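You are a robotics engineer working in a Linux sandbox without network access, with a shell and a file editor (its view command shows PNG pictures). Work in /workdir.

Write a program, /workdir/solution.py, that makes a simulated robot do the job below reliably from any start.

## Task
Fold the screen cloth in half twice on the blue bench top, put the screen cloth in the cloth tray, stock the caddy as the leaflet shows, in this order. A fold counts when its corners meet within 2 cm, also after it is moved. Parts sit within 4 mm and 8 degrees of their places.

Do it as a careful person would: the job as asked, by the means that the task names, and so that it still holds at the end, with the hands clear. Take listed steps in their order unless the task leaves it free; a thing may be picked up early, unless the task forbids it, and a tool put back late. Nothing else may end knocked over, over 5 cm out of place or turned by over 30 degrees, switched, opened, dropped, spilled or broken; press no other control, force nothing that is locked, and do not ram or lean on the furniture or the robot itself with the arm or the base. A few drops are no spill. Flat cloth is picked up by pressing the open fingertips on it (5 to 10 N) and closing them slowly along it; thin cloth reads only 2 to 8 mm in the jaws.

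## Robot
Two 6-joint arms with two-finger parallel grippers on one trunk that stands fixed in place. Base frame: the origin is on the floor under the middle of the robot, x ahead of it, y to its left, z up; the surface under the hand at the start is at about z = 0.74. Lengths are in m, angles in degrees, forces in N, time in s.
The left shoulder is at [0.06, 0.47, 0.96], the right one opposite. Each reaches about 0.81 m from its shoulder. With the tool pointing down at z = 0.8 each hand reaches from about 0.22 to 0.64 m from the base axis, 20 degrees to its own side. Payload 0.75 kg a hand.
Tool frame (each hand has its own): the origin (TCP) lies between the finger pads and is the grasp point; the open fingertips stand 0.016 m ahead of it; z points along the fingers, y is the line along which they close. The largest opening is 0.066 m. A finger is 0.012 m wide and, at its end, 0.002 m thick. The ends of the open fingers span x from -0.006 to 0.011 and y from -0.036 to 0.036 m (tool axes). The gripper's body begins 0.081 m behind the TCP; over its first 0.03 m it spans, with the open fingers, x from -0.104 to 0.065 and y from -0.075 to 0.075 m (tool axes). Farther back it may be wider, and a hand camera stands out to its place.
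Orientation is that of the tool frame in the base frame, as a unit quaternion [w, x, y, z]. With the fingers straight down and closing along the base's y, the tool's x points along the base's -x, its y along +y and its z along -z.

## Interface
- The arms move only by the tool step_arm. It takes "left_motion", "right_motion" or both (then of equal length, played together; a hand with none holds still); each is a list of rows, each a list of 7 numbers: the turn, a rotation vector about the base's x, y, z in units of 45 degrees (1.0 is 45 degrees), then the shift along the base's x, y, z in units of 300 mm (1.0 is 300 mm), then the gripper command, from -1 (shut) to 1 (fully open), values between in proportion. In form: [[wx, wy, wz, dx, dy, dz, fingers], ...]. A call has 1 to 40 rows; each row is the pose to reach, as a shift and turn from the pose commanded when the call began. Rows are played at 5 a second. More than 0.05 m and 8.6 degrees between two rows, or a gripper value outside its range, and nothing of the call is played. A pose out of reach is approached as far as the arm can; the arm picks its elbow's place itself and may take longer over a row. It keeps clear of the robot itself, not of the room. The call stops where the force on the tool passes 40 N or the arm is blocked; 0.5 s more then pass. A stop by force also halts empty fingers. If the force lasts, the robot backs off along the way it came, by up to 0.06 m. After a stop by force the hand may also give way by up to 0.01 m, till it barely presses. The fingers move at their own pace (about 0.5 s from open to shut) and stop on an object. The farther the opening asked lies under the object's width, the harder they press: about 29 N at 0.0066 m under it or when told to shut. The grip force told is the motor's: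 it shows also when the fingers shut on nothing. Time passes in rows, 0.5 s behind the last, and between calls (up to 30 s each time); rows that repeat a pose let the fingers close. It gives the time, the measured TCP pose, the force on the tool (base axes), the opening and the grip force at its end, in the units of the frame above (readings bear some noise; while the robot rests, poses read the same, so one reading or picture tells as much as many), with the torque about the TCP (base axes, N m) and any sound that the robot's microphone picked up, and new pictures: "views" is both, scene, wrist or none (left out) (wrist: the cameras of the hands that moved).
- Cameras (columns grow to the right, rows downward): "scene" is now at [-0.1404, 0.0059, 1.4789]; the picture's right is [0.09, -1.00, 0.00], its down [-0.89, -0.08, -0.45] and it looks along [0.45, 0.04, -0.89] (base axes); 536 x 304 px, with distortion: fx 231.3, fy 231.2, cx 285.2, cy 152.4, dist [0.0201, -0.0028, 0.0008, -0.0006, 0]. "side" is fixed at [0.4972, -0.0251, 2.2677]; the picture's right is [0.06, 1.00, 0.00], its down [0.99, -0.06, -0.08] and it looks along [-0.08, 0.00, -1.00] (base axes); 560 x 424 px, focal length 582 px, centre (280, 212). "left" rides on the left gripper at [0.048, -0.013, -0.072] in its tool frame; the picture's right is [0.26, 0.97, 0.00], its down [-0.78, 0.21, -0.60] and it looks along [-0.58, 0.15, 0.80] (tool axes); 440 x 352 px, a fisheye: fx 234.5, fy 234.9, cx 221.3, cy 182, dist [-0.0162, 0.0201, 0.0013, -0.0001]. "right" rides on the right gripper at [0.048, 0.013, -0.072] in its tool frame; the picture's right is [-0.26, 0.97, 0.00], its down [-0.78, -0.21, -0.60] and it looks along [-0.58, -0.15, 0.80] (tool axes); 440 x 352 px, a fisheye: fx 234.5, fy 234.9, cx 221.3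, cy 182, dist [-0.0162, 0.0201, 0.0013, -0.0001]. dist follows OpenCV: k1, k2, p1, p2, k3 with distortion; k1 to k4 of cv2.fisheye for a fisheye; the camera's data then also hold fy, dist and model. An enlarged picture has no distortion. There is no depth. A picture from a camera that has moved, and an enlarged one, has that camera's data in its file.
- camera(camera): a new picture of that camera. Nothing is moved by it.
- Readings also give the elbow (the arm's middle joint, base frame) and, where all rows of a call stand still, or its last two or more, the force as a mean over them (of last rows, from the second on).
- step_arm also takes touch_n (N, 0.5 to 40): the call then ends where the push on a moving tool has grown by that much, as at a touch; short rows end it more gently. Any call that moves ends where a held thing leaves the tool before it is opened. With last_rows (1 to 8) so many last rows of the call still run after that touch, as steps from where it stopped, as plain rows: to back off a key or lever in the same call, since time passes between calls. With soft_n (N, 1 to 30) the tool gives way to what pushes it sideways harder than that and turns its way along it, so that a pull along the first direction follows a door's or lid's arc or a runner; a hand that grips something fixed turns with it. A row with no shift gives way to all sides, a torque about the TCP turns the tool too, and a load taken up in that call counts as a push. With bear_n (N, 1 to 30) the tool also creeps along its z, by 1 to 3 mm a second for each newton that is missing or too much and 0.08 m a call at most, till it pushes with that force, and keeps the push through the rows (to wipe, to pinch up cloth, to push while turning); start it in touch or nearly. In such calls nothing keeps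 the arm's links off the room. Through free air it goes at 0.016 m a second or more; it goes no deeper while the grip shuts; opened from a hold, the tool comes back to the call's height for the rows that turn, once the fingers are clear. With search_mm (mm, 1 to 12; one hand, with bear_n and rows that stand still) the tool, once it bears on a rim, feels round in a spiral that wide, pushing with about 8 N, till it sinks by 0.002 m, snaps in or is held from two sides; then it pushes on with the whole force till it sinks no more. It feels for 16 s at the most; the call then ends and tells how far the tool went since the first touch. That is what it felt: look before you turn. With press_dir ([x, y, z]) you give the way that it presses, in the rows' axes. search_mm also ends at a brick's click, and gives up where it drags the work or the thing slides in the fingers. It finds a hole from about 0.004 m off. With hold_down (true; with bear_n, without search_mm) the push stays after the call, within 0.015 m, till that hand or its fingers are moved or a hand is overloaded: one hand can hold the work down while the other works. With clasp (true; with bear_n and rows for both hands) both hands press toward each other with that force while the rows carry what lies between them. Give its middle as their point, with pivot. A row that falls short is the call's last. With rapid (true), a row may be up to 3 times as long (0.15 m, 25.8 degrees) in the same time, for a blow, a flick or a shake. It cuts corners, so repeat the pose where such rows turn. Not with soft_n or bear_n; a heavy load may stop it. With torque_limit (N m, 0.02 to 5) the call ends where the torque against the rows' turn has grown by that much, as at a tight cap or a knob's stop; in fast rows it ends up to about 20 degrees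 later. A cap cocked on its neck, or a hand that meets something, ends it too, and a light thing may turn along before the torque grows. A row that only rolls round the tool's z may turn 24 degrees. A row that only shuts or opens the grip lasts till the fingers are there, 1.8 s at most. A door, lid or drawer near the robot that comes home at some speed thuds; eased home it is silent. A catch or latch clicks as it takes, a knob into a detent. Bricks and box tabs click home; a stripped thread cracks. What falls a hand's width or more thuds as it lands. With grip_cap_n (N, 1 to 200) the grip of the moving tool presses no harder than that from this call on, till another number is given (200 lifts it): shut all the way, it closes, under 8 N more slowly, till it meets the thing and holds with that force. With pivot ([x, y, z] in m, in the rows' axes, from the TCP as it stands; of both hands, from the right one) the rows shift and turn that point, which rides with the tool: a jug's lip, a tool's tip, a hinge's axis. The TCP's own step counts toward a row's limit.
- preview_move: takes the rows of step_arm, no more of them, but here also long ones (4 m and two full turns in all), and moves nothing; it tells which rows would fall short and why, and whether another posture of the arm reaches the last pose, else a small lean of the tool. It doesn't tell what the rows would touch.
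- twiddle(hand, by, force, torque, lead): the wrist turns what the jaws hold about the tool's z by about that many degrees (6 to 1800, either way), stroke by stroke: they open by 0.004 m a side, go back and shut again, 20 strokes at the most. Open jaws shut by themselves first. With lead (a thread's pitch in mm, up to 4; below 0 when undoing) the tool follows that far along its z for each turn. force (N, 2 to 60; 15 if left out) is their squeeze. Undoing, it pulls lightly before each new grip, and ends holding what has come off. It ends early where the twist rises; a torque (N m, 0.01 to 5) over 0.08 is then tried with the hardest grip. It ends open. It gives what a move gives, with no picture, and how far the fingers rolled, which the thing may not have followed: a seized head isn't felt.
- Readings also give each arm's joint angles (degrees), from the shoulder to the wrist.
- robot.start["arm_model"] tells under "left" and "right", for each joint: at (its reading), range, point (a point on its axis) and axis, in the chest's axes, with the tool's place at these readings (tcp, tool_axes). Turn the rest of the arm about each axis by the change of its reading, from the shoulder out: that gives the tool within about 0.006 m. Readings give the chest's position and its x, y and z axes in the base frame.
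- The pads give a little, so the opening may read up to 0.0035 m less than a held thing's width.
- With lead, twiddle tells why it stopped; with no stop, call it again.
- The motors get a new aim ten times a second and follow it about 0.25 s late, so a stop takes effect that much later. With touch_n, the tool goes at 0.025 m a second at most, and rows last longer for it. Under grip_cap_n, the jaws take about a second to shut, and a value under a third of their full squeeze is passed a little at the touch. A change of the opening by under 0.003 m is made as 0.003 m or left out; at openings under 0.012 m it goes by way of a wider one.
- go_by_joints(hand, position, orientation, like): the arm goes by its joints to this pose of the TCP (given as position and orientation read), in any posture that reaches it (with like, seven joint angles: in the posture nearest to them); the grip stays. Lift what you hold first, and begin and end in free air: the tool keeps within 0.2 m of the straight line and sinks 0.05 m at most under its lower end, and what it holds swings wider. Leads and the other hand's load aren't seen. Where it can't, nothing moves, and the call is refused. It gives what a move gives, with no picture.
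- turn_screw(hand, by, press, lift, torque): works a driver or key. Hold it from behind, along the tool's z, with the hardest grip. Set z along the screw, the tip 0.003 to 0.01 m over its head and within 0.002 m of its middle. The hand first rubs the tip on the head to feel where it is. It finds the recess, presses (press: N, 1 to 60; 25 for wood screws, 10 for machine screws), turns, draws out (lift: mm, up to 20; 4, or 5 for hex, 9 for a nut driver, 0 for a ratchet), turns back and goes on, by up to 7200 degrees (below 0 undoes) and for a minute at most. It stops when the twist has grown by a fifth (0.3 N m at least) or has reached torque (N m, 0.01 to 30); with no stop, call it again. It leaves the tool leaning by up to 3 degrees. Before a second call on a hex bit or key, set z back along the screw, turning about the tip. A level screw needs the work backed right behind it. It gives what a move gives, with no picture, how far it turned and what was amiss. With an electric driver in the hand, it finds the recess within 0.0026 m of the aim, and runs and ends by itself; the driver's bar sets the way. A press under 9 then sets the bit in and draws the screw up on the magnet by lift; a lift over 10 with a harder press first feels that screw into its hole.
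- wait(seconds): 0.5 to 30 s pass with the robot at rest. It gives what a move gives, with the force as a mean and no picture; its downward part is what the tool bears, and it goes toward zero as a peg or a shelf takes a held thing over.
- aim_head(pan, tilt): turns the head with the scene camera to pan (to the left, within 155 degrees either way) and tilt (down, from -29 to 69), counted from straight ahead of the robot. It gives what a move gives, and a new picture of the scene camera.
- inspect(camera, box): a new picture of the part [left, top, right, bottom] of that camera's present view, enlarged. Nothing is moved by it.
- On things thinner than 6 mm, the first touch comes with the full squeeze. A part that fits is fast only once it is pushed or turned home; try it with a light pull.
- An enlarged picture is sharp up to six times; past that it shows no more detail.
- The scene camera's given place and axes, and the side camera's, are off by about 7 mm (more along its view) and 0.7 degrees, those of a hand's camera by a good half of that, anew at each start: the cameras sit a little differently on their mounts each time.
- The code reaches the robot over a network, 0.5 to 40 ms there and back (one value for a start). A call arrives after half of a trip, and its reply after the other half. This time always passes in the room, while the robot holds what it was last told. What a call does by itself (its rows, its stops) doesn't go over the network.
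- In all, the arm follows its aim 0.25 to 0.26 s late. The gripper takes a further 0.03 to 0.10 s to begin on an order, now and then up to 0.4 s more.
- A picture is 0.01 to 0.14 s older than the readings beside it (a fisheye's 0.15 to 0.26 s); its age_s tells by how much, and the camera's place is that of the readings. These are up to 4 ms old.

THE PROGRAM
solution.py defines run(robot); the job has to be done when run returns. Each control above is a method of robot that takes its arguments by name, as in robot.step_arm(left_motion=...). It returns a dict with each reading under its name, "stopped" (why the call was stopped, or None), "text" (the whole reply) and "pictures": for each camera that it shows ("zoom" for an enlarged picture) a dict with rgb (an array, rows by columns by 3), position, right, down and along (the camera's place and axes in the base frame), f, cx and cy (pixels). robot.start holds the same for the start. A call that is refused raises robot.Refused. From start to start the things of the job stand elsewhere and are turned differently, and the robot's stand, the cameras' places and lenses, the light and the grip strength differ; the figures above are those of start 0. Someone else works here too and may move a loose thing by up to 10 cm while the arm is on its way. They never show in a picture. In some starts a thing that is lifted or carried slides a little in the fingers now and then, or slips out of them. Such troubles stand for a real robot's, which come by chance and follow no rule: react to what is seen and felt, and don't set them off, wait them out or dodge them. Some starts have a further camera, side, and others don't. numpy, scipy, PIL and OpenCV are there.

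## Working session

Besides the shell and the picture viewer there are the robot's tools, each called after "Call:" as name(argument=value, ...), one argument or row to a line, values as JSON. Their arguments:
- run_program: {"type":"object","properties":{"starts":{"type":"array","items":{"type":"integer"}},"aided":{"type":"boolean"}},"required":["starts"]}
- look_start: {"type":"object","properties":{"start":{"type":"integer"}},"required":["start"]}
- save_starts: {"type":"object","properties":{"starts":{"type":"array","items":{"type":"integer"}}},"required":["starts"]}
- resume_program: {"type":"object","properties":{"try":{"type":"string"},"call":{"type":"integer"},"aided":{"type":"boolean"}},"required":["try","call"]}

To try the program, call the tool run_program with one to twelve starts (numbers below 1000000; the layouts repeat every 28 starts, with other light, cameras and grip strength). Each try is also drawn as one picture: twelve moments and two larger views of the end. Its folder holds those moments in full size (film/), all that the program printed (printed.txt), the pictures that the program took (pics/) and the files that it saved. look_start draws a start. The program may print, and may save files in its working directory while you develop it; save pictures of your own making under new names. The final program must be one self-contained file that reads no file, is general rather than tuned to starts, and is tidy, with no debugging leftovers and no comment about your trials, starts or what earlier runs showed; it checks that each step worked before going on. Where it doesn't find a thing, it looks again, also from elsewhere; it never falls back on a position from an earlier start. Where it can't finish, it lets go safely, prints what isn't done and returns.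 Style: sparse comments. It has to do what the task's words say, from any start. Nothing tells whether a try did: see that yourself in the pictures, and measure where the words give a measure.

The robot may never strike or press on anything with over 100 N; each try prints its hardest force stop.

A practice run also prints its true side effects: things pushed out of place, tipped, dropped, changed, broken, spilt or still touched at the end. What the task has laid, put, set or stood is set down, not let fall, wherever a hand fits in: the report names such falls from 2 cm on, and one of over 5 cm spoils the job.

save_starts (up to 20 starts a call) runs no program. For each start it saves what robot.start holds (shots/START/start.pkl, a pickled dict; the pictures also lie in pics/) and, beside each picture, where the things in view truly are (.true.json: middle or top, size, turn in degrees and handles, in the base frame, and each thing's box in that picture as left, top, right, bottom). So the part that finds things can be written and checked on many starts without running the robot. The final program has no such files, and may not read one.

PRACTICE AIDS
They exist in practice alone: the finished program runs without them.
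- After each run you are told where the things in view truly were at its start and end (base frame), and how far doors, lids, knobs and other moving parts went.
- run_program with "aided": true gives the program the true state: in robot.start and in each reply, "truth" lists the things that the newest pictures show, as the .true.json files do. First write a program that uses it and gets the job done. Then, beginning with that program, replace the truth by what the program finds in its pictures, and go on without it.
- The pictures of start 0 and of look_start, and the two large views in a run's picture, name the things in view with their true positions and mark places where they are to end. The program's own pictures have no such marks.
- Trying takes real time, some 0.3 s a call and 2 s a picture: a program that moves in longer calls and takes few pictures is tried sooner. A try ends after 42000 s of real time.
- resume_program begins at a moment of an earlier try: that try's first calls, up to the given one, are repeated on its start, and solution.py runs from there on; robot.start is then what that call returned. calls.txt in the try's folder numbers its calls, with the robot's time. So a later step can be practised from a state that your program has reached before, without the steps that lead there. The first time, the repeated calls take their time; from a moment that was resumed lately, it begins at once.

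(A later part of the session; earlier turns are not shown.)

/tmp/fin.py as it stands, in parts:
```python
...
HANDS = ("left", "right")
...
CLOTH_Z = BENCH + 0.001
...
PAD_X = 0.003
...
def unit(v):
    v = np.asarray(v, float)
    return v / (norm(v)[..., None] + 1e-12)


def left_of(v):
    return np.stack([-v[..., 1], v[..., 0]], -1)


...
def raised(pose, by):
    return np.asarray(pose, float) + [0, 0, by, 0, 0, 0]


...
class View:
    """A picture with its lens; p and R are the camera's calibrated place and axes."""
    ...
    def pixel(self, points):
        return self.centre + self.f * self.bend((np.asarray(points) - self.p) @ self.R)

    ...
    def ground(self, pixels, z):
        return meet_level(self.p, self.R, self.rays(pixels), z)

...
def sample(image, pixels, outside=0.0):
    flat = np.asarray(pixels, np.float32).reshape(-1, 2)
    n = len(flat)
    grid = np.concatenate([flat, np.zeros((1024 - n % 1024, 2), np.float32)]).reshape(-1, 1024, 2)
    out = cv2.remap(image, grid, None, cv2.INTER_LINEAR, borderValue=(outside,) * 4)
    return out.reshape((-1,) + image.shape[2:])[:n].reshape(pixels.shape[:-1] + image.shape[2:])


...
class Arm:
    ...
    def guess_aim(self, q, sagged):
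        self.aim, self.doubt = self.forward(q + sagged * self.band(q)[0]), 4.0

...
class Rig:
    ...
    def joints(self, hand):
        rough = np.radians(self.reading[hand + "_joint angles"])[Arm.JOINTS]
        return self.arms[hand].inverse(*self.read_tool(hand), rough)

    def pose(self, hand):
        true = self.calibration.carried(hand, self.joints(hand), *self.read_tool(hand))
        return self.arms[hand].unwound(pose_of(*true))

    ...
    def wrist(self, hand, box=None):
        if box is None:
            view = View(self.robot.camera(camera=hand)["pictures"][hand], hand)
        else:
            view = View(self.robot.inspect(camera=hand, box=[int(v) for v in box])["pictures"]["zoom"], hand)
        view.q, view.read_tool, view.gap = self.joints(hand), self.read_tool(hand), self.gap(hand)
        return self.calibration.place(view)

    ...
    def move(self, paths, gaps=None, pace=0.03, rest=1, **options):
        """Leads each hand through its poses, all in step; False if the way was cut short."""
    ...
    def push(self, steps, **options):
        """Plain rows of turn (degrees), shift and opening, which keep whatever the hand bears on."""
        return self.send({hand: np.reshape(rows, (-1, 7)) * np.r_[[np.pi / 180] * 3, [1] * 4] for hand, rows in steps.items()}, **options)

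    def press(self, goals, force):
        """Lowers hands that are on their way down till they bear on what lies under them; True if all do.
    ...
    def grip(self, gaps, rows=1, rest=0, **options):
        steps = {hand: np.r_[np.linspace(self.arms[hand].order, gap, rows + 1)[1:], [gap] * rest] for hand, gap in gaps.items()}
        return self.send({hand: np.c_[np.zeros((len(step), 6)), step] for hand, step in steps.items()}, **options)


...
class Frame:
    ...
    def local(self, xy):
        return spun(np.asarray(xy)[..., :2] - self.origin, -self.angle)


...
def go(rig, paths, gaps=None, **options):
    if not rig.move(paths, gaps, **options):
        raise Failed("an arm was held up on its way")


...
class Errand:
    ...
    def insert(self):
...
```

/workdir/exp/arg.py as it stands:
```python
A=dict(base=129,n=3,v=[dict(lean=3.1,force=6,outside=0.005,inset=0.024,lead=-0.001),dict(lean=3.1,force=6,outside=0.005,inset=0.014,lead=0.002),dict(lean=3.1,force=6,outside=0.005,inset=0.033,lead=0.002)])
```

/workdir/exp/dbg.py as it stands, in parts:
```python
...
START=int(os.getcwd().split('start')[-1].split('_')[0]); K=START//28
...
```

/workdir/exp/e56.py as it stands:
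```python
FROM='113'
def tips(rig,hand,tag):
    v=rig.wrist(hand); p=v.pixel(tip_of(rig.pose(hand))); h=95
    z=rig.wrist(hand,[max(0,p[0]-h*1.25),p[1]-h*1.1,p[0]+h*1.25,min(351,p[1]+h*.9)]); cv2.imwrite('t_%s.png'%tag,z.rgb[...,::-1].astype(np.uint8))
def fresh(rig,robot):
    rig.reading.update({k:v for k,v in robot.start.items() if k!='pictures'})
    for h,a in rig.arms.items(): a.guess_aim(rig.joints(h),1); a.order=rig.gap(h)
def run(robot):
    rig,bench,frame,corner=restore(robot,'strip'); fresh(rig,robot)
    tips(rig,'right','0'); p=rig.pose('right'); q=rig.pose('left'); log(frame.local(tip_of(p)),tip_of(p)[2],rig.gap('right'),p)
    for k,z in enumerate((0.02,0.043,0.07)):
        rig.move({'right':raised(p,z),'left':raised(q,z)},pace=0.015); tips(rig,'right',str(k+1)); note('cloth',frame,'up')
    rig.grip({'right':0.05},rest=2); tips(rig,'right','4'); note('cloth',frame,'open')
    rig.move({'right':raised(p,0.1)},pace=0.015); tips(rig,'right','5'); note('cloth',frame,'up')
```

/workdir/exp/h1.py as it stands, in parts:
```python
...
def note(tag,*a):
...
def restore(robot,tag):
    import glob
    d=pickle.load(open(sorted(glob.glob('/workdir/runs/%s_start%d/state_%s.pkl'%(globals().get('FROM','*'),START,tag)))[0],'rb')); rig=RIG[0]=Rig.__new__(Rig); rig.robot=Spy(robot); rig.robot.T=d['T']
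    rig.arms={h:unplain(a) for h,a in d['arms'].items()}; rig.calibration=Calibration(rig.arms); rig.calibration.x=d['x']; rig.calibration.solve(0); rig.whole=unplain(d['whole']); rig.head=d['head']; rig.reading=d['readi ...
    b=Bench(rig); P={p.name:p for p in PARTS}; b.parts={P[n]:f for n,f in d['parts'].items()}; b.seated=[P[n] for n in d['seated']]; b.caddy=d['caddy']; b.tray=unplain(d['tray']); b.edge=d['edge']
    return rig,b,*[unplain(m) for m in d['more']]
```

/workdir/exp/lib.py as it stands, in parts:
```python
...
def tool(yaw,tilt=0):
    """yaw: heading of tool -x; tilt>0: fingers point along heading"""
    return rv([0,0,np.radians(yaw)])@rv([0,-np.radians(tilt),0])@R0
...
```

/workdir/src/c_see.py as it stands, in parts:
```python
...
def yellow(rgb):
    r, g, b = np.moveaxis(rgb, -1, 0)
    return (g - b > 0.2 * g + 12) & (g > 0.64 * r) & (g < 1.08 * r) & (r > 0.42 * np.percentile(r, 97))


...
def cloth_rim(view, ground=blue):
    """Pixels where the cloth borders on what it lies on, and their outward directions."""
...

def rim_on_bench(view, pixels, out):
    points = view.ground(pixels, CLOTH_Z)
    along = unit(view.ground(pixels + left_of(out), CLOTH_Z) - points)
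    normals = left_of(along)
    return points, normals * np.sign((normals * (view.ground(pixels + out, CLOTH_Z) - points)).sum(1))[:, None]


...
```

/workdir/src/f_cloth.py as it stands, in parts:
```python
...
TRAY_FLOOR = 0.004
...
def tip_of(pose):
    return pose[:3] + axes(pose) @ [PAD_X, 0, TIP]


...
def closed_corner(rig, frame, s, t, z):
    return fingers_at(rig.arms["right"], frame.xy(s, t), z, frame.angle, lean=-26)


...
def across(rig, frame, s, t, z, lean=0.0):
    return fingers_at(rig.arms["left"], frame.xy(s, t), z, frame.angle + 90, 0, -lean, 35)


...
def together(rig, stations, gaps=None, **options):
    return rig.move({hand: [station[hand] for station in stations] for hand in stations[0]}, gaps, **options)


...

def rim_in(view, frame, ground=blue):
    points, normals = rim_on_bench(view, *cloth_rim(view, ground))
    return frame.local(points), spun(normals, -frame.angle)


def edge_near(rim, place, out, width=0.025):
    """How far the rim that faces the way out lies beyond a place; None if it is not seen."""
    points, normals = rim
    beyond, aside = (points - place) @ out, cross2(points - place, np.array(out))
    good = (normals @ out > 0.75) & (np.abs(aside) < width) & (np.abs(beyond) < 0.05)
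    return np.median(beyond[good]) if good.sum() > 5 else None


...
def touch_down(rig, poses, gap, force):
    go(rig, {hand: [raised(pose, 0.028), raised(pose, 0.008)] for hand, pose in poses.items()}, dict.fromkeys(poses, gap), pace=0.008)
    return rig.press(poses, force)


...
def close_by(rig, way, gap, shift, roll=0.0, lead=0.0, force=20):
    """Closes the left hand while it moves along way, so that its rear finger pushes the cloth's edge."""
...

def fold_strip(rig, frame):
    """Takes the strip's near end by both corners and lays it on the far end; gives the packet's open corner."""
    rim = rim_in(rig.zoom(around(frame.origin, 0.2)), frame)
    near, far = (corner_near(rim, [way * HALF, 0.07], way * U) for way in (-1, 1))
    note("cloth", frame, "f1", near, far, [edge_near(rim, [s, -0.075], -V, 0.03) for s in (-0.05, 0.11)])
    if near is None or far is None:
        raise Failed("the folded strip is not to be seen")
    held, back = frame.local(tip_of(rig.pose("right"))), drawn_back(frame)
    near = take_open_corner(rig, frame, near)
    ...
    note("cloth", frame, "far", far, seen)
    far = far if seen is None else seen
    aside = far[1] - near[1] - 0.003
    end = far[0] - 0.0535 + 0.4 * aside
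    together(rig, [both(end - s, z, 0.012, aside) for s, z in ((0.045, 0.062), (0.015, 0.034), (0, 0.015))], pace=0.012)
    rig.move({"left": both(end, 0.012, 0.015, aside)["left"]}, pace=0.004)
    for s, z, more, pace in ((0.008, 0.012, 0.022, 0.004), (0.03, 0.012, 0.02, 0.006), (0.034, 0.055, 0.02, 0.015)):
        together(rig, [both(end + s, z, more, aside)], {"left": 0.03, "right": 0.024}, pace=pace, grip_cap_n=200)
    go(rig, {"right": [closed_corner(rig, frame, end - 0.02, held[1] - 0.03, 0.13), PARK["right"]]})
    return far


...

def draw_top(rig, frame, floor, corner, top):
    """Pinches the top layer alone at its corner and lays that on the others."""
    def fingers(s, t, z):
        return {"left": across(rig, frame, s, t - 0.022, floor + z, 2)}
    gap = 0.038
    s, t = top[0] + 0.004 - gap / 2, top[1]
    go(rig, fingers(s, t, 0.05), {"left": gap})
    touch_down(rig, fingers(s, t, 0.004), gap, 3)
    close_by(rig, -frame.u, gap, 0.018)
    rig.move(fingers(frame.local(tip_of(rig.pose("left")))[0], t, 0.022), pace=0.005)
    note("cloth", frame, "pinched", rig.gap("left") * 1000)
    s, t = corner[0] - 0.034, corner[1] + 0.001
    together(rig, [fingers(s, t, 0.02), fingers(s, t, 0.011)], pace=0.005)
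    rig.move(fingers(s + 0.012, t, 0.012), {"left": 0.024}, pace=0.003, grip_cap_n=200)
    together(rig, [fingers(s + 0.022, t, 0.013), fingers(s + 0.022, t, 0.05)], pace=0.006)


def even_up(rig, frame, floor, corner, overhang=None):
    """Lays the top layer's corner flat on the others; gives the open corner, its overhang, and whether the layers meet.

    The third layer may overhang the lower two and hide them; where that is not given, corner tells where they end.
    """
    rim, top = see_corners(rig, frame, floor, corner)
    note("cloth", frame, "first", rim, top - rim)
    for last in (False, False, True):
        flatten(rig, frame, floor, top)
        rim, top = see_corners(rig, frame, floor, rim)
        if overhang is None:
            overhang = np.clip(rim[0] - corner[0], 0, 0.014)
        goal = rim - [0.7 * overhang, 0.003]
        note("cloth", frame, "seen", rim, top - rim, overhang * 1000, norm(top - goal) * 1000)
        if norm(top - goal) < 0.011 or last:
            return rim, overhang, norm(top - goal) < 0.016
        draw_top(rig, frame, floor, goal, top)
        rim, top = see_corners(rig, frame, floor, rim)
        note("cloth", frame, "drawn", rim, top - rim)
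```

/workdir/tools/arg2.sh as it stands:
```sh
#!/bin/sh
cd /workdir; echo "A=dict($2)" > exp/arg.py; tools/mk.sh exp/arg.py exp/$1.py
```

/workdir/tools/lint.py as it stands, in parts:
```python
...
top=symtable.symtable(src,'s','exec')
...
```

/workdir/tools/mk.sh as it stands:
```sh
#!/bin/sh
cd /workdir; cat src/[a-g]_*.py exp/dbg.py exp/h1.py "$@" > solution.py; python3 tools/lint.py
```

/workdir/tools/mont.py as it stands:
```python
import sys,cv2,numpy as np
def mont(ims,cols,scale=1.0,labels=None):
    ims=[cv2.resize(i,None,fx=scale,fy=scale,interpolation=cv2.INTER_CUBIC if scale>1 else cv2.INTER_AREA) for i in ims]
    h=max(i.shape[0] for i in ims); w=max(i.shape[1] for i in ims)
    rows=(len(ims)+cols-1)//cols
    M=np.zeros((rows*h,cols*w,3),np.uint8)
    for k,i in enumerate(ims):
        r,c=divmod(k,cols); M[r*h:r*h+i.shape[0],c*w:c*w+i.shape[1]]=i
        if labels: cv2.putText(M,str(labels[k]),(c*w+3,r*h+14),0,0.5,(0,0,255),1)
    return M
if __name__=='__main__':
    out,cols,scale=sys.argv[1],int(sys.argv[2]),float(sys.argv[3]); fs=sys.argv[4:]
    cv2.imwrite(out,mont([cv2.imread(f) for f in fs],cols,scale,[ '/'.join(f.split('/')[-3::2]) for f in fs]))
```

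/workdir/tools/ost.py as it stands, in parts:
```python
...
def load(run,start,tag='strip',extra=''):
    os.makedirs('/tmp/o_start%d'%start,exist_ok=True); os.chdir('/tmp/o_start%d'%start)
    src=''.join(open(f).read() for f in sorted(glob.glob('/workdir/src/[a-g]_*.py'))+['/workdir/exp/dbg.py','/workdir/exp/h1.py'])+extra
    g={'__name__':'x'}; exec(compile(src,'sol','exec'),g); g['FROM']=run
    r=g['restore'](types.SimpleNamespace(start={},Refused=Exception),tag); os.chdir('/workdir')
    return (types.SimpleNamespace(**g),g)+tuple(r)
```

View /workdir/v/a.png

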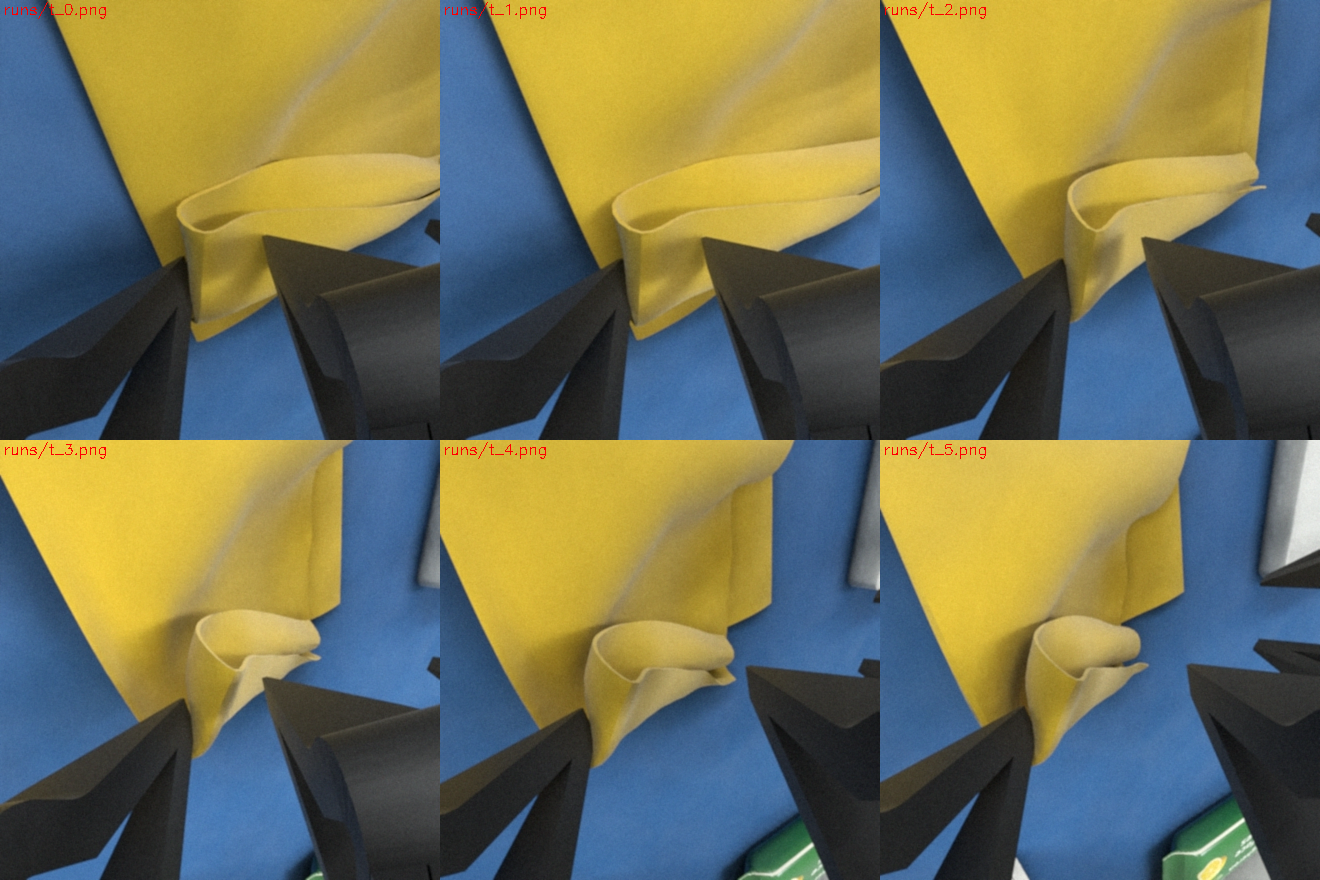

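```bash
cd /workdir && cat >> exp/e56.py <<'E'
def run(robot):
    rig,bench,frame,corner=restore(robot,'strip'); fresh(rig,robot)
    p=rig.pose('right'); q=rig.pose('left'); rig.move({'left':raised(q,0.043)},pace=0.015)
    def stuck(tag):
        rig.move({'right':raised(p,0.04)},pace=0.015); tips(rig,'right',tag); note('cloth',frame,tag)
        if rig.robot.T['screen cloth']['top_z']<0.74+0.045: return False
        rig.move({'right':p},pace=0.01); return True
    for r in A['seq']:
        if r=='j':
            rig.push({'right':[[0,0,0,0,0,0.045,0.024]]*3},rapid=True)
        if r=='c':
            rig.grip({'right':0.004},rest=1); rig.grip({'right':0.024},rest=1)
        if r=='f':
            rig.grip({'right':0.066},rest=1); rig.grip({'right':0.024},rest=1)
        if r=='d':
            rig.press({'right':raised(p,-0.012)},3)
        if r=='s':
            rig.push({'right':[[0,0,0,0,0,z,0.024] for z in (0.03,0,0.03,0,0.03,0)]},rapid=True)
        if r=='t':
            rig.move({'right':[p+[0,0,0.005,k,0,0] for k in (25,-25,0)]})
        if r=='u':
            rig.move({'right':[p+[*frame.u*0.025,0.002,0,0,0],p+[*frame.u*0.025,0.02,0,0,0]]},pace=0.006)
        if not stuck(r): break
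E
tools/arg2.sh e56 "seq='jcfdstu'"
```

```text
(no output)
```

Call:
resume_program(
  try="113_start337",
  call=77,
  aided=true,
)

```text
start 337: the program ran to its end; ended at 140 s after 13 calls; force stops 0; side effects: none; picture: runs/139_start337/film.png
truly, at the start (base frame, m): screen cloth middle [0.454, 0.068, 0.741], its own corners [[0.282, 0.191, 0.741], [0.33, -0.103, 0.741], [0.624, -0.05, 0.742], [0.576, 0.234, 0.741]], 100% lying open; blue bench top top [0.585, 0.025, 0.74], turned -90.0 degrees; cloth tray inside top [0.435, 0.36, 0.744], turned -90.0 degrees; cleaning caddy middle [0.59, -0.249, 0.754], turned -90.0 degrees; solvent bottle middle [0.393, -0.485, 0.793], turned -72.0 degrees; screen spray middle [0.276, -0.143, 0.794], turned -8.0 degrees; finger cot tube middle [0.443, -0.18, 0.775], turned 6.0 degrees; air blower middle [0.414, -0.249, 0.794], turned -133.0 degrees; swab tube middle [0.472, -0.348, 0.783], turned 159.0 degrees; lens brush middle [0.32, -0.318, 0.78], turned 58.0 degrees; inspection torch middle [0.305, -0.407, 0.782], turned 4.0 degrees; sticker tub middle [0.323, -0.252, 0.769], turned -159.0 degrees; cloth tray middle [0.435, 0.36, 0.752], turned -90.0 degrees
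truly, at the end (base frame, m): screen cloth middle [0.48, 0.089, 0.747], its own corners [[0.533, 0.169, 0.742], [0.539, 0.164, 0.757], [0.523, 0.158, 0.756], [0.531, 0.165, 0.741]], 23% lying open; blue bench top top [0.585, 0.025, 0.74], turned -90.0 degrees; cloth tray inside top [0.435, 0.36, 0.744], turned -90.0 degrees; cleaning caddy middle [0.59, -0.249, 0.754], turned -90.0 degrees; solvent bottle middle [0.393, -0.485, 0.793], turned -72.0 degrees; screen spray middle [0.276, -0.143, 0.794], turned -8.0 degrees; finger cot tube middle [0.443, -0.18, 0.775], turned 6.0 degrees; air blower middle [0.414, -0.249, 0.794], turned -133.0 degrees; swab tube middle [0.472, -0.348, 0.783], turned 159.0 degrees; lens brush middle [0.32, -0.318, 0.78], turned 58.0 degrees; inspection torch middle [0.305, -0.407, 0.782], turned 4.0 degrees; sticker tub middle [0.323, -0.252, 0.769], turned -159.0 degrees; cloth tray middle [0.435, 0.36, 0.752], turned -90.0 degrees; pack of surface wipes middle [0.855, 0.225, 0.766], turned -93.0 degrees; leaflet middle [0.777, -0.223, 0.873], turned -90.0 degrees
```

```bash
cd /workdir && cat runs/139_*/log.txt; tail -5 runs/139_*/printed.txt; python3 tools/mont.py v/a.png 4 0.7 $(ls -tr runs/139_*/t_?.png)
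```

```text
C j #5 (2 3 1) (-0 -3 18) (-20 -14 7) max 28 top 46 c3 (116 52 0) 
C c #12 (2 4 1) (8 -2 16) (-8 -6 15) max 20 top 34 c3 (116 52 0) 
```

```bash
cd /workdir && tools/arg2.sh e56 "base=140,n=1,v=[dict(seq='nnfdc'),dict(seq='cc')]" && sed -i "s/^FROM='113'/FROM='113'\nRUN=int(os.getcwd().split('\/')[-1].split('_')[0])\nif 'v' in A: A=dict(A,**A['v'][((RUN-A['base'])\/\/A.get('n',3))%len(A['v'])])/" exp/e56.py && tools/mk.sh exp/arg.py exp/e56.py
```

```text
(no output)
```

Call:
resume_program(
  try="113_start337",
  call=77,
  aided=true,
)

```text
start 337: the program ran to its end; ended at 155 s after 30 calls; force stops 0; side effects: none; picture: runs/140_start337/film.png
truly, at the start (base frame, m): screen cloth middle [0.454, 0.068, 0.741], its own corners [[0.282, 0.191, 0.741], [0.33, -0.103, 0.741], [0.624, -0.05, 0.742], [0.576, 0.234, 0.741]], 100% lying open; blue bench top top [0.585, 0.025, 0.74], turned -90.0 degrees; cloth tray inside top [0.435, 0.36, 0.744], turned -90.0 degrees; cleaning caddy middle [0.59, -0.249, 0.754], turned -90.0 degrees; solvent bottle middle [0.393, -0.485, 0.793], turned -72.0 degrees; screen spray middle [0.276, -0.143, 0.794], turned -8.0 degrees; finger cot tube middle [0.443, -0.18, 0.775], turned 6.0 degrees; air blower middle [0.414, -0.249, 0.794], turned -133.0 degrees; swab tube middle [0.472, -0.348, 0.783], turned 159.0 degrees; lens brush middle [0.32, -0.318, 0.78], turned 58.0 degrees; inspection torch middle [0.305, -0.407, 0.782], turned 4.0 degrees; sticker tub middle [0.323, -0.252, 0.769], turned -159.0 degrees; cloth tray middle [0.435, 0.36, 0.752], turned -90.0 degrees
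truly, at the end (base frame, m): screen cloth middle [0.484, 0.085, 0.747], its own corners [[0.533, 0.169, 0.742], [0.555, 0.151, 0.75], [0.544, 0.146, 0.762], [0.53, 0.165, 0.741]], 26% lying open; blue bench top top [0.585, 0.025, 0.74], turned -90.0 degrees; cloth tray inside top [0.435, 0.36, 0.744], turned -90.0 degrees; cleaning caddy middle [0.59, -0.249, 0.754], turned -90.0 degrees; solvent bottle middle [0.393, -0.485, 0.793], turned -72.0 degrees; screen spray middle [0.276, -0.143, 0.794], turned -8.0 degrees; finger cot tube middle [0.443, -0.18, 0.775], turned 6.0 degrees; air blower middle [0.414, -0.249, 0.794], turned -133.0 degrees; swab tube middle [0.472, -0.348, 0.783], turned 159.0 degrees; lens brush middle [0.32, -0.318, 0.78], turned 58.0 degrees; inspection torch middle [0.305, -0.407, 0.782], turned 4.0 degrees; sticker tub middle [0.323, -0.252, 0.769], turned -159.0 degrees; cloth tray middle [0.435, 0.36, 0.752], turned -90.0 degrees; pack of surface wipes middle [0.855, 0.225, 0.766], turned -93.0 degrees; leaflet middle [0.777, -0.223, 0.873], turned -90.0 degrees
```

Call:
resume_program(
  try="113_start337",
  call=77,
  aided=true,
)

```text
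start 337: the program ran to its end; ended at 140 s after 7 calls; force stops 0; side effects: cs cloth is still touched; picture: runs/141_start337/film.png
truly, at the start (base frame, m): screen cloth middle [0.454, 0.068, 0.741], its own corners [[0.282, 0.191, 0.741], [0.33, -0.103, 0.741], [0.624, -0.05, 0.742], [0.576, 0.234, 0.741]], 100% lying open; blue bench top top [0.585, 0.025, 0.74], turned -90.0 degrees; cloth tray inside top [0.435, 0.36, 0.744], turned -90.0 degrees; cleaning caddy middle [0.59, -0.249, 0.754], turned -90.0 degrees; solvent bottle middle [0.393, -0.485, 0.793], turned -72.0 degrees; screen spray middle [0.276, -0.143, 0.794], turned -8.0 degrees; finger cot tube middle [0.443, -0.18, 0.775], turned 6.0 degrees; air blower middle [0.414, -0.249, 0.794], turned -133.0 degrees; swab tube middle [0.472, -0.348, 0.783], turned 159.0 degrees; lens brush middle [0.32, -0.318, 0.78], turned 58.0 degrees; inspection torch middle [0.305, -0.407, 0.782], turned 4.0 degrees; sticker tub middle [0.323, -0.252, 0.769], turned -159.0 degrees; cloth tray middle [0.435, 0.36, 0.752], turned -90.0 degrees
truly, at the end (base frame, m): screen cloth middle [0.479, 0.088, 0.749], its own corners [[0.533, 0.169, 0.742], [0.53, 0.164, 0.759], [0.503, 0.15, 0.748], [0.531, 0.165, 0.741]], 23% lying open; blue bench top top [0.585, 0.025, 0.74], turned -90.0 degrees; cloth tray inside top [0.435, 0.36, 0.744], turned -90.0 degrees; cleaning caddy middle [0.59, -0.249, 0.754], turned -90.0 degrees; solvent bottle middle [0.393, -0.485, 0.793], turned -72.0 degrees; screen spray middle [0.276, -0.143, 0.794], turned -8.0 degrees; finger cot tube middle [0.443, -0.18, 0.775], turned 6.0 degrees; air blower middle [0.414, -0.249, 0.794], turned -133.0 degrees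; swab tube middle [0.472, -0.348, 0.783], turned 159.0 degrees; lens brush middle [0.32, -0.318, 0.78], turned 58.0 degrees; inspection torch middle [0.305, -0.407, 0.782], turned 4.0 degrees; sticker tub middle [0.323, -0.252, 0.769], turned -159.0 degrees; cloth tray middle [0.435, 0.36, 0.752], turned -90.0 degrees; pack of surface wipes middle [0.855, 0.225, 0.766], turned -93.0 degrees; leaflet middle [0.777, -0.223, 0.873], turned -90.0 degrees
```

```bash
cd /workdir && cat runs/14[01]_*/log.txt; python3 tools/mont.py v/a.png 4 0.7 $(ls -tr runs/139_*/t_?.png runs/14[01]_*/t_?.png)
```

```text
C n #4 (2 3 1) (-2 -1 18) (-21 -13 7) max 28 top 45 c3 (116 52 0) 
C n #9 (2 3 1) (8 -4 15) (-15 -14 9) max 26 top 59 c3 (116 52 0) 
C f #16 (2 4 1) (20 -13 9) (5 -18 12) max 26 top 61 c3 (116 52 0) 
C d #22 (2 4 1) (21 -16 10) (6 -19 13) max 28 top 56 c3 (116 52 0) 
C c #29 (3 4 1) (24 -16 9) (13 -20 21) max 32 top 33 c3 (115 52 0) 
C c #6 (2 4 1) (-1 -1 18) (-29 -13 7) max 36 top 44 c3 (116 52 0) 
```

View /workdir/v/a.png

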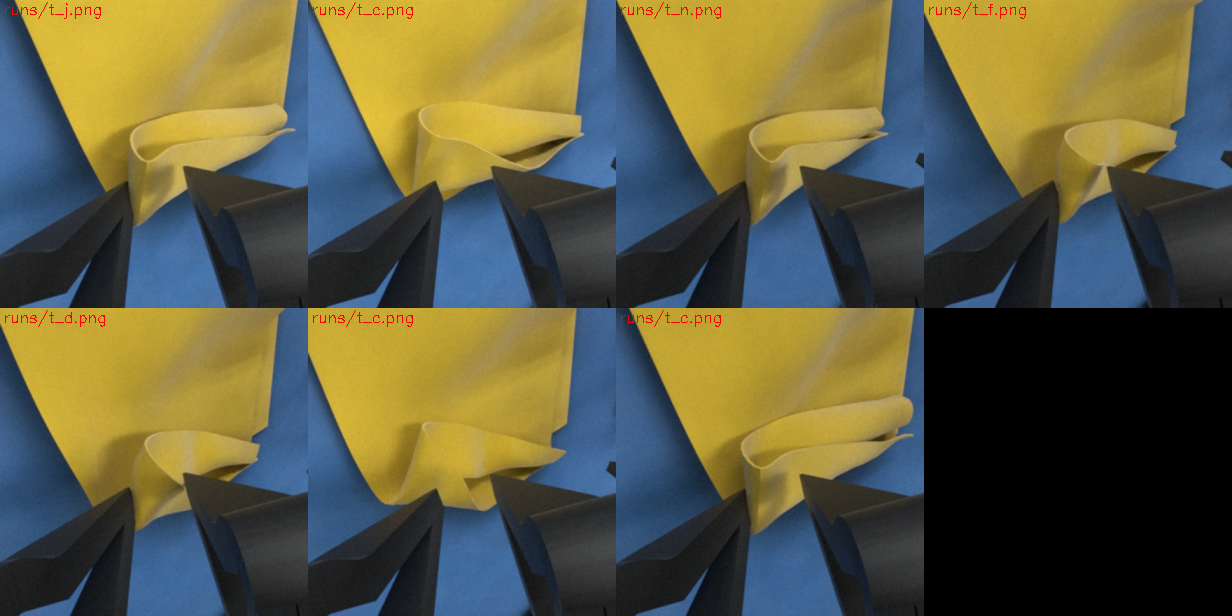

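```bash
cd /workdir
grep -n -A6 "^def block" src/c_room.py; python3 - <<'E'
p='/workdir/src/f_cloth.py'; s=open(p).read()
s=s.replace('''def fold_strip(rig, frame):''','''def shake_off(rig, hand):
    """Works the open jaws as long as cloth clings to a pad."""
    gap = rig.gap(hand)
    for _ in range(4):
        view = rig.wrist(hand)
        pads = [[[PAD_X, side * (gap / 2 - 0.002), z] for z in np.linspace(0, 0.008, 9)] for side in (-1, 1)]
        covered = sample(yellow(view.rgb).astype(np.float32), view.pixel(view.tool[0] + np.array(pads) @ view.tool[1].T)).mean(1)
        note("cling", covered)
        if covered.max() < 0.5:
            return
        for opening in (0.003, gap):
            rig.grip({hand: opening}, rest=2)


def fold_strip(rig, frame):''')
s=s.replace('''    go(rig, {"right": [closed_corner(rig, frame, end - 0.02''','''    shake_off(rig, "right")
    go(rig, {"right": [closed_corner(rig, frame, end - 0.02''')
s=s.replace('''    s, t = corner[0] - 0.034, corner[1] + 0.001
''','''    slid = edge_near(rim_in(rig.wrist("left"), frame, pale if floor else blue, floor + 0.006), corner - 0.022 * V, U, 0.018)
    note("slid", slid and slid * 1000)
    s, t = corner[0] - 0.034, corner[1] + 0.001
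''')
s=s.replace('''def rim_in(view, frame, ground=blue):
    points, normals = rim_on_bench(view, *cloth_rim(view, ground))''','''def rim_in(view, frame, ground=blue, height=0.0):
    points, normals = rim_on_bench(view, *cloth_rim(view, ground), CLOTH_Z + height)''')
open(p,'w').write(s)
p='/workdir/src/c_see.py'; s=open(p).read()
s=s.replace('''def rim_on_bench(view, pixels, out):
    points = view.ground(pixels, CLOTH_Z)
    along = unit(view.ground(pixels + left_of(out), CLOTH_Z) - points)
    normals = left_of(along)
    return points, normals * np.sign((normals * (view.ground(pixels + out, CLOTH_Z) - points)).sum(1))[:, None]''','''def rim_on_bench(view, pixels, out, z=CLOTH_Z):
    points = view.ground(pixels, z)
    normals = left_of(unit(view.ground(pixels + left_of(out), z) - points))
    return points, normals * np.sign((normals * (view.ground(pixels + out, z) - points)).sum(1))[:, None]''')
open(p,'w').write(s)
E
cat > exp/e57.py <<'E'
FROM='113'
def fresh(rig,robot):
    rig.reading.update({k:v for k,v in robot.start.items() if k!='pictures'})
    for h,a in rig.arms.items(): a.guess_aim(rig.joints(h),1); a.order=rig.gap(h)
def run(robot):
    if START==337:
        rig,bench,frame,corner=restore(robot,'strip'); fresh(rig,robot)
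        rig.move({h:rig.pose(h)+[*frame.u*0.004,0.043,0,0,0] for h in HANDS},pace=0.015); shake_off(rig,'right'); note('cloth',frame,'free'); return
    rig,bench,frame=restore(robot,'tray')
    even_up(rig, frame, TRAY_FLOOR, np.array([0.074, 0.068]), 0.002)
E
tools/mk.sh exp/e57.py
```

```text
1:def block(low, high, step=0.016):
2-    sides = [np.linspace(a, b, int(np.ceil((b - a) / step)) + 1) for a, b in zip(low, high)]
3-    return np.stack(np.meshgrid(*sides), -1).reshape(-1, 3)
4-
5-
6-FINGER = np.array([[TIP, 0.006, 0.002], [-0.007, 0.013, 0.012], [-0.027, 0.020, 0.022], [-0.037, 0.024, 0.026],
7-                   [-0.050, 0.030, 0.028], [-0.075, 0.022, 0.028]])
```

Call:
resume_program(
  try="113_start337",
  call=77,
  aided=true,
)

```text
start 337: the program ran to its end; ended at 132 s after 3 calls; force stops 0; side effects: cs cloth is still touched; picture: runs/142_start337/film.png
truly, at the start (base frame, m): screen cloth middle [0.454, 0.068, 0.741], its own corners [[0.282, 0.191, 0.741], [0.33, -0.103, 0.741], [0.624, -0.05, 0.742], [0.576, 0.234, 0.741]], 100% lying open; blue bench top top [0.585, 0.025, 0.74], turned -90.0 degrees; cloth tray inside top [0.435, 0.36, 0.744], turned -90.0 degrees; cleaning caddy middle [0.59, -0.249, 0.754], turned -90.0 degrees; solvent bottle middle [0.393, -0.485, 0.793], turned -72.0 degrees; screen spray middle [0.276, -0.143, 0.794], turned -8.0 degrees; finger cot tube middle [0.443, -0.18, 0.775], turned 6.0 degrees; air blower middle [0.414, -0.249, 0.794], turned -133.0 degrees; swab tube middle [0.472, -0.348, 0.783], turned 159.0 degrees; lens brush middle [0.32, -0.318, 0.78], turned 58.0 degrees; inspection torch middle [0.305, -0.407, 0.782], turned 4.0 degrees; sticker tub middle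 [0.323, -0.252, 0.769], turned -159.0 degrees; cloth tray middle [0.435, 0.36, 0.752], turned -90.0 degrees
truly, at the end (base frame, m): screen cloth middle [0.482, 0.087, 0.751], its own corners [[0.533, 0.168, 0.742], [0.534, 0.162, 0.758], [0.516, 0.149, 0.749], [0.531, 0.165, 0.741]], 23% lying open; blue bench top top [0.585, 0.025, 0.74], turned -90.0 degrees; cloth tray inside top [0.435, 0.36, 0.744], turned -90.0 degrees; cleaning caddy middle [0.59, -0.249, 0.754], turned -90.0 degrees; solvent bottle middle [0.393, -0.485, 0.793], turned -72.0 degrees; screen spray middle [0.276, -0.143, 0.794], turned -8.0 degrees; finger cot tube middle [0.443, -0.18, 0.775], turned 6.0 degrees; air blower middle [0.414, -0.249, 0.794], turned -133.0 degrees; swab tube middle [0.472, -0.348, 0.783], turned 159.0 degrees; lens brush middle [0.32, -0.318, 0.78], turned 58.0 degrees; inspection torch middle [0.305, -0.407, 0.782], turned 4.0 degrees; sticker tub middle [0.323, -0.252, 0.769], turned -159.0 degrees; cloth tray middle [0.435, 0.36, 0.752], turned -90.0 degrees; pack of surface wipes middle [0.855, 0.225, 0.766], turned -93.0 degrees; leaflet middle [0.777, -0.223, 0.873], turned -90.0 degrees
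```

Call:
resume_program(
  try="113_start346",
  call=121,
  aided=true,
)

```text
start 346: the program ran to its end; ended at 238 s after 36 calls; force stops 0; side effects: none; picture: runs/143_start346/film.png
truly, at the start (base frame, m): screen cloth middle [0.427, 0.119, 0.741], its own corners [[0.254, 0.241, 0.741], [0.304, -0.053, 0.741], [0.598, 0.002, 0.742], [0.548, 0.286, 0.741]], 100% lying open; blue bench top top [0.585, 0.075, 0.74], turned -90.0 degrees; cloth tray inside top [0.435, 0.41, 0.744], turned -90.0 degrees; cleaning caddy middle [0.546, -0.3, 0.754], turned 111.0 degrees; solvent bottle middle [0.306, -0.212, 0.793], turned 126.0 degrees; screen spray middle [0.442, -0.128, 0.794], turned 157.0 degrees; finger cot tube middle [0.386, -0.201, 0.775], turned 99.0 degrees; air blower middle [0.305, -0.398, 0.794], turned 1.0 degrees; swab tube middle [0.361, -0.3, 0.783], turned -80.0 degrees; lens brush middle [0.324, -0.114, 0.78], turned -101.0 degrees; inspection torch middle [0.319, -0.469, 0.782], turned -78.0 degrees; sticker tub middle [0.269, -0.044, 0.769], turned -130.0 degrees; cloth tray middle [0.435, 0.41, 0.752], turned -90.0 degrees
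truly, at the end (base frame, m): screen cloth middle [0.432, 0.431, 0.748], its own corners [[0.515, 0.385, 0.746], [0.519, 0.376, 0.749], [0.517, 0.374, 0.751], [0.507, 0.385, 0.745]], 27% lying open; blue bench top top [0.585, 0.075, 0.74], turned -90.0 degrees; cloth tray inside top [0.435, 0.41, 0.744], turned -90.0 degrees; cleaning caddy middle [0.546, -0.3, 0.754], turned 111.0 degrees; solvent bottle middle [0.306, -0.212, 0.793], turned 126.0 degrees; screen spray middle [0.442, -0.128, 0.794], turned 157.0 degrees; finger cot tube middle [0.386, -0.201, 0.775], turned 99.0 degrees; air blower middle [0.305, -0.398, 0.794], turned 1.0 degrees; swab tube middle [0.361, -0.3, 0.783], turned -80.0 degrees; lens brush middle [0.324, -0.114, 0.78], turned -101.0 degrees; inspection torch middle [0.319, -0.469, 0.782], turned -78.0 degrees; sticker tub middle [0.269, -0.044, 0.769], turned -130.0 degrees; cloth tray middle [0.435, 0.41, 0.752], turned -90.0 degrees; pack of surface wipes middle [0.855, 0.275, 0.766], turned -93.0 degrees; box of nitrile gloves middle [0.845, 0.545, 0.773], turned -88.0 degrees; red lead middle [0.392, -0.865, 0.742]
```

Call:
resume_program(
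  try="113_start344",
  call=138,
  aided=true,
)

```text
start 344: the program ran to its end; ended at 273 s after 38 calls; force stops 0; side effects: none; picture: runs/144_start344/film.png
truly, at the start (base frame, m): screen cloth middle [0.482, 0.098, 0.741], its own corners [[0.336, 0.251, 0.741], [0.329, -0.047, 0.741], [0.627, -0.049, 0.742], [0.632, 0.239, 0.741]], 99% lying open; blue bench top top [0.585, 0.075, 0.74], turned -90.0 degrees; cloth tray inside top [0.435, 0.41, 0.744], turned -90.0 degrees; cleaning caddy middle [0.576, -0.251, 0.754], turned -91.0 degrees; solvent bottle middle [0.423, -0.086, 0.793], turned 175.0 degrees; screen spray middle [0.421, -0.44, 0.794], turned -120.0 degrees; finger cot tube middle [0.366, -0.113, 0.775], turned -19.0 degrees; air blower middle [0.34, -0.398, 0.794], turned -88.0 degrees; swab tube middle [0.439, -0.245, 0.783], turned -105.0 degrees; lens brush middle [0.369, -0.183, 0.78], turned 39.0 degrees; inspection torch middle [0.273, -0.37, 0.782], turned 85.0 degrees; sticker tub middle [0.299, -0.183, 0.769], turned -180.0 degrees; leaflet middle [0.784, -0.128, 0.873], turned -96.0 degrees
truly, at the end (base frame, m): screen cloth middle [0.431, 0.413, 0.748], its own corners [[0.518, 0.362, 0.747], [0.516, 0.36, 0.751], [0.516, 0.364, 0.752], [0.514, 0.365, 0.745]], 26% lying open; blue bench top top [0.585, 0.075, 0.74], turned -90.0 degrees; cloth tray inside top [0.435, 0.41, 0.744], turned -90.0 degrees; cleaning caddy middle [0.576, -0.251, 0.754], turned -91.0 degrees; solvent bottle middle [0.342, -0.26, 0.793], turned 164.0 degrees; screen spray middle [0.421, -0.44, 0.794], turned -120.0 degrees; finger cot tube middle [0.366, -0.113, 0.775], turned -19.0 degrees; air blower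 middle [0.34, -0.398, 0.794], turned -88.0 degrees; swab tube middle [0.439, -0.245, 0.783], turned -105.0 degrees; lens brush middle [0.369, -0.183, 0.78], turned 39.0 degrees; inspection torch middle [0.273, -0.37, 0.782], turned 85.0 degrees; sticker tub middle [0.299, -0.183, 0.769], turned -180.0 degrees; cloth tray middle [0.435, 0.41, 0.752], turned -90.0 degrees; pack of surface wipes middle [0.855, 0.275, 0.766], turned -93.0 degrees; box of nitrile gloves middle [0.845, 0.545, 0.773], turned -88.0 degrees; red lead middle [0.392, -0.865, 0.742]
```

```bash
cd /workdir && cat runs/14[234]_*/log.txt; ls runs/14[234]_*/s_*[lr].png | tr '\n' ' '
```

```text
N cling #2 [0. 0.]
C free #2 (2 3 1) (3 -3 17) (-16 -15 8) max 26 top 49 c3 (116 52 0) 
C first #3 (1 8 1) (9 10 10) (-6 12 14) max 19 top 28 c3 (61 66 4) [69. 76.] [-14.5  -0.3]
C tap #8 (1 8 1) (9 10 10) (-6 11 14) max 19 top 28 c3 (61 66 4) 
C seen #12 (1 8 1) (9 10 10) (-6 11 14) max 19 top 28 c3 (61 66 4) [68.8 76.5] [-14.5  -1.5] 2.0 13.2
C pinched #18 (0 8 1) (7 12 11) (-17 4 26) max 31 top 42 c3 (45 72 4) 2.3
N slid #20 -6.8
C drawn #26 (0 7 1) (9 11 5) (10 8 13) max 18 top 26 c3 (45 73 4) [58.5 84.3] [-3.3 -6.8]
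C tap #31 (0 8 1) (9 12 4) (11 10 6) max 16 top 26 c3 (45 72 4) 
C seen #35 (0 8 1) (9 12 4) (11 10 6) max 16 top 26 c3 (45 72 4) [57.8 84.8] [-1.8 -3.3] 2.0 0.4
C first #3 (2 5 1) (4 2 10) (-11 2 14) max 19 top 22 c3 (71 73 4) [77.5 78.5] [-16.8  -5.5]
C tap #9 (2 6 1) (4 3 10) (-11 3 14) max 19 top 22 c3 (71 74 4) 
C seen #13 (2 6 1) (4 3 10) (-11 3 14) max 19 top 22 c3 (71 74 4) [78.  80.8] [-15.5  -4.8] 2.0 14.2
C pinched #19 (3 5 2) (4 3 10) (-18 -4 22) max 30 top 37 c3 (53 79 4) 2.5
N slid #21 -12.1
C drawn #27 (3 4 2) (4 3 6) (-1 1 9) max 9 top 21 c3 (65 80 4) [71.5 85.3] [-5.  -5.3]
C tap #33 (3 4 2) (5 2 6) (1 2 7) max 8 top 21 c3 (65 80 4) 
C seen #37 (3 4 2) (5 2 6) (1 2 7) max 8 top 21 c3 (65 80 4) [71.5 85.5] [-2.3 -3.5] 2.0 1.0
runs/142_start337/s_002r.png runs/143_start346/s_002l.png runs/143_start346/s_003l.png runs/143_start346/s_011l.png runs/143_start346/s_012l.png runs/143_start346/s_020l.png runs/143_start346/s_025l.png runs/143_start346/s_026l.png runs/143_start346/s_034l.png runs/143_start346/s_035l.png runs/144_start344/s_002l.png runs/144_start344/s_003l.png runs/144_start344/s_012l.png runs/144_start344/s_013l.png runs/144_start344/s_021l.png runs/144_start344/s_026l.png runs/144_start344/s_027l.png runs/144_start344/s_036l.png runs/144_start344/s_037l.png 
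```

```bash
cd /workdir && python3 tools/mont.py v/a.png 3 1.1 runs/142_start337/s_002r.png runs/143_start346/s_020l.png runs/144_start344/s_021l.png
```

```text
(no output)
```

View /workdir/v/a.png

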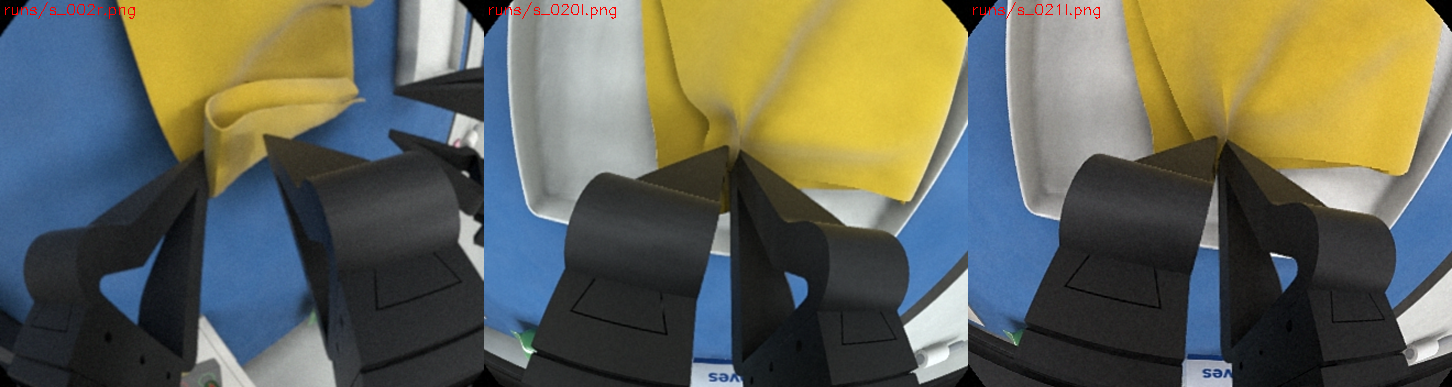

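```bash
cd /workdir && cat src/f_cloth.py | grep -n -A14 "def shake_off"; python3 - <<'E'
import sys,pickle,numpy as np,cv2
sys.path.insert(0,'tools'); import ost
g,G,rig,bench,frame,corner=ost.load('113',337)
d=pickle.load(open('runs/142_start337/k_002r.pkl','rb'))['view']; v=g.View.__new__(g.View); v.__dict__.update(d); v.rgb=v.rgb.astype(np.float32)
gap=v.gap
pads=np.array([[[g.PAD_X, side*(gap/2-0.002), z] for z in np.linspace(-0.008,0.016,7)] for side in (-1,1)])
px=v.pixel(v.tool[0]+pads@v.tool[1].T); print(gap,px.round())
m=g.yellow(v.rgb); im=v.rgb.copy(); im[m]=(255,255,255); im=cv2.resize(np.hstack([v.rgb[60:230,130:300],im[60:230,130:300]]),None,fx=3,fy=3)
for p in px.reshape(-1,2): cv2.circle(im,tuple(((p-[130,60])*3+1).astype(int)),2,(255,0,0),-1)
cv2.imwrite('v/a.png',im[...,::-1].astype(np.uint8))
E
```

```text
295:def shake_off(rig, hand):
296-    """Works the open jaws as long as cloth clings to a pad."""
297-    gap = rig.gap(hand)
298-    for _ in range(4):
299-        view = rig.wrist(hand)
300-        pads = [[[PAD_X, side * (gap / 2 - 0.002), z] for z in np.linspace(0, 0.008, 9)] for side in (-1, 1)]
301-        covered = sample(yellow(view.rgb).astype(np.float32), view.pixel(view.tool[0] + np.array(pads) @ view.tool[1].T)).mean(1)
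302-        note("cling", covered)
303-        if covered.max() < 0.5:
304-            return
305-        for opening in (0.003, gap):
306-            rig.grip({hand: opening}, rest=2)
307-
308-
309-def fold_strip(rig, frame):
0.0244 [[[186. 176.]
  [188. 170.]
  [189. 164.]
  [190. 159.]
  [191. 154.]
  [192. 149.]
  [193. 145.]]

 [[242. 164.]
  [241. 158.]
  [240. 153.]
  [240. 148.]
  [239. 143.]
  [238. 139.]
  [238. 134.]]]
```

View /workdir/v/a.png

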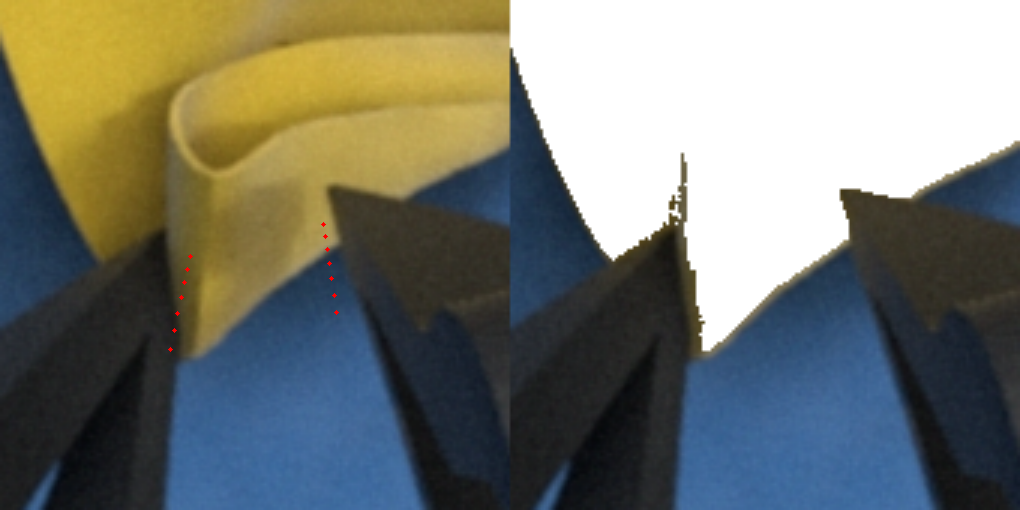

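```bash
cd /workdir && python3 - <<'E'
p='/workdir/src/f_cloth.py'; s=open(p).read()
s=s.replace("side * (gap / 2 - 0.002), z] for z in np.linspace(0, 0.008, 9)]","side * (gap / 2 - 0.005), z] for z in np.linspace(-0.004, 0.004, 9)]")
a=s.index("def draw_top"); b=s.index("def even_up")
s=s[:a]+'''def draw_top(rig, frame, floor, corner, top):
    """Pinches the top layer alone at its corner and lays that on the others, following them as they slide."""
    def fingers(s, t, z):
        return {"left": across(rig, frame, s, t - 0.022, floor + z, 2)}

    def lower_end():
        return edge_near(rim_in(rig.wrist("left"), frame, pale if floor else blue, floor + 0.004), corner - 0.036 * V, U, 0.014)
    gap = 0.038
    s, t = top[0] + 0.004 - gap / 2, top[1]
    go(rig, fingers(s, t, 0.05), {"left": gap})
    touch_down(rig, fingers(s, t, 0.004), gap, 3)
    before = lower_end()
    close_by(rig, -frame.u, gap, 0.018)
    rig.move(fingers(frame.local(tip_of(rig.pose("left")))[0], t, 0.022), pace=0.005)
    note("cloth", frame, "pinched", rig.gap("left") * 1000)
    for z in (0.02, 0.018, 0.011):
        now = lower_end()
        s, t = corner[0] - 0.034 + (0 if None in (before, now) else now - before), corner[1] + 0.001
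        note("cloth", frame, "slid", [before, now])
        rig.move(fingers(s, t, z), pace=0.005)
    rig.move(fingers(s + 0.012, t, 0.012), {"left": 0.024}, pace=0.003, grip_cap_n=200)
    together(rig, [fingers(s + 0.022, t, 0.013), fingers(s + 0.022, t, 0.05)], pace=0.006)


'''+s[b:]
open(p,'w').write(s)
E
tools/mk.sh exp/e57.py
```

```text
(no output)
```

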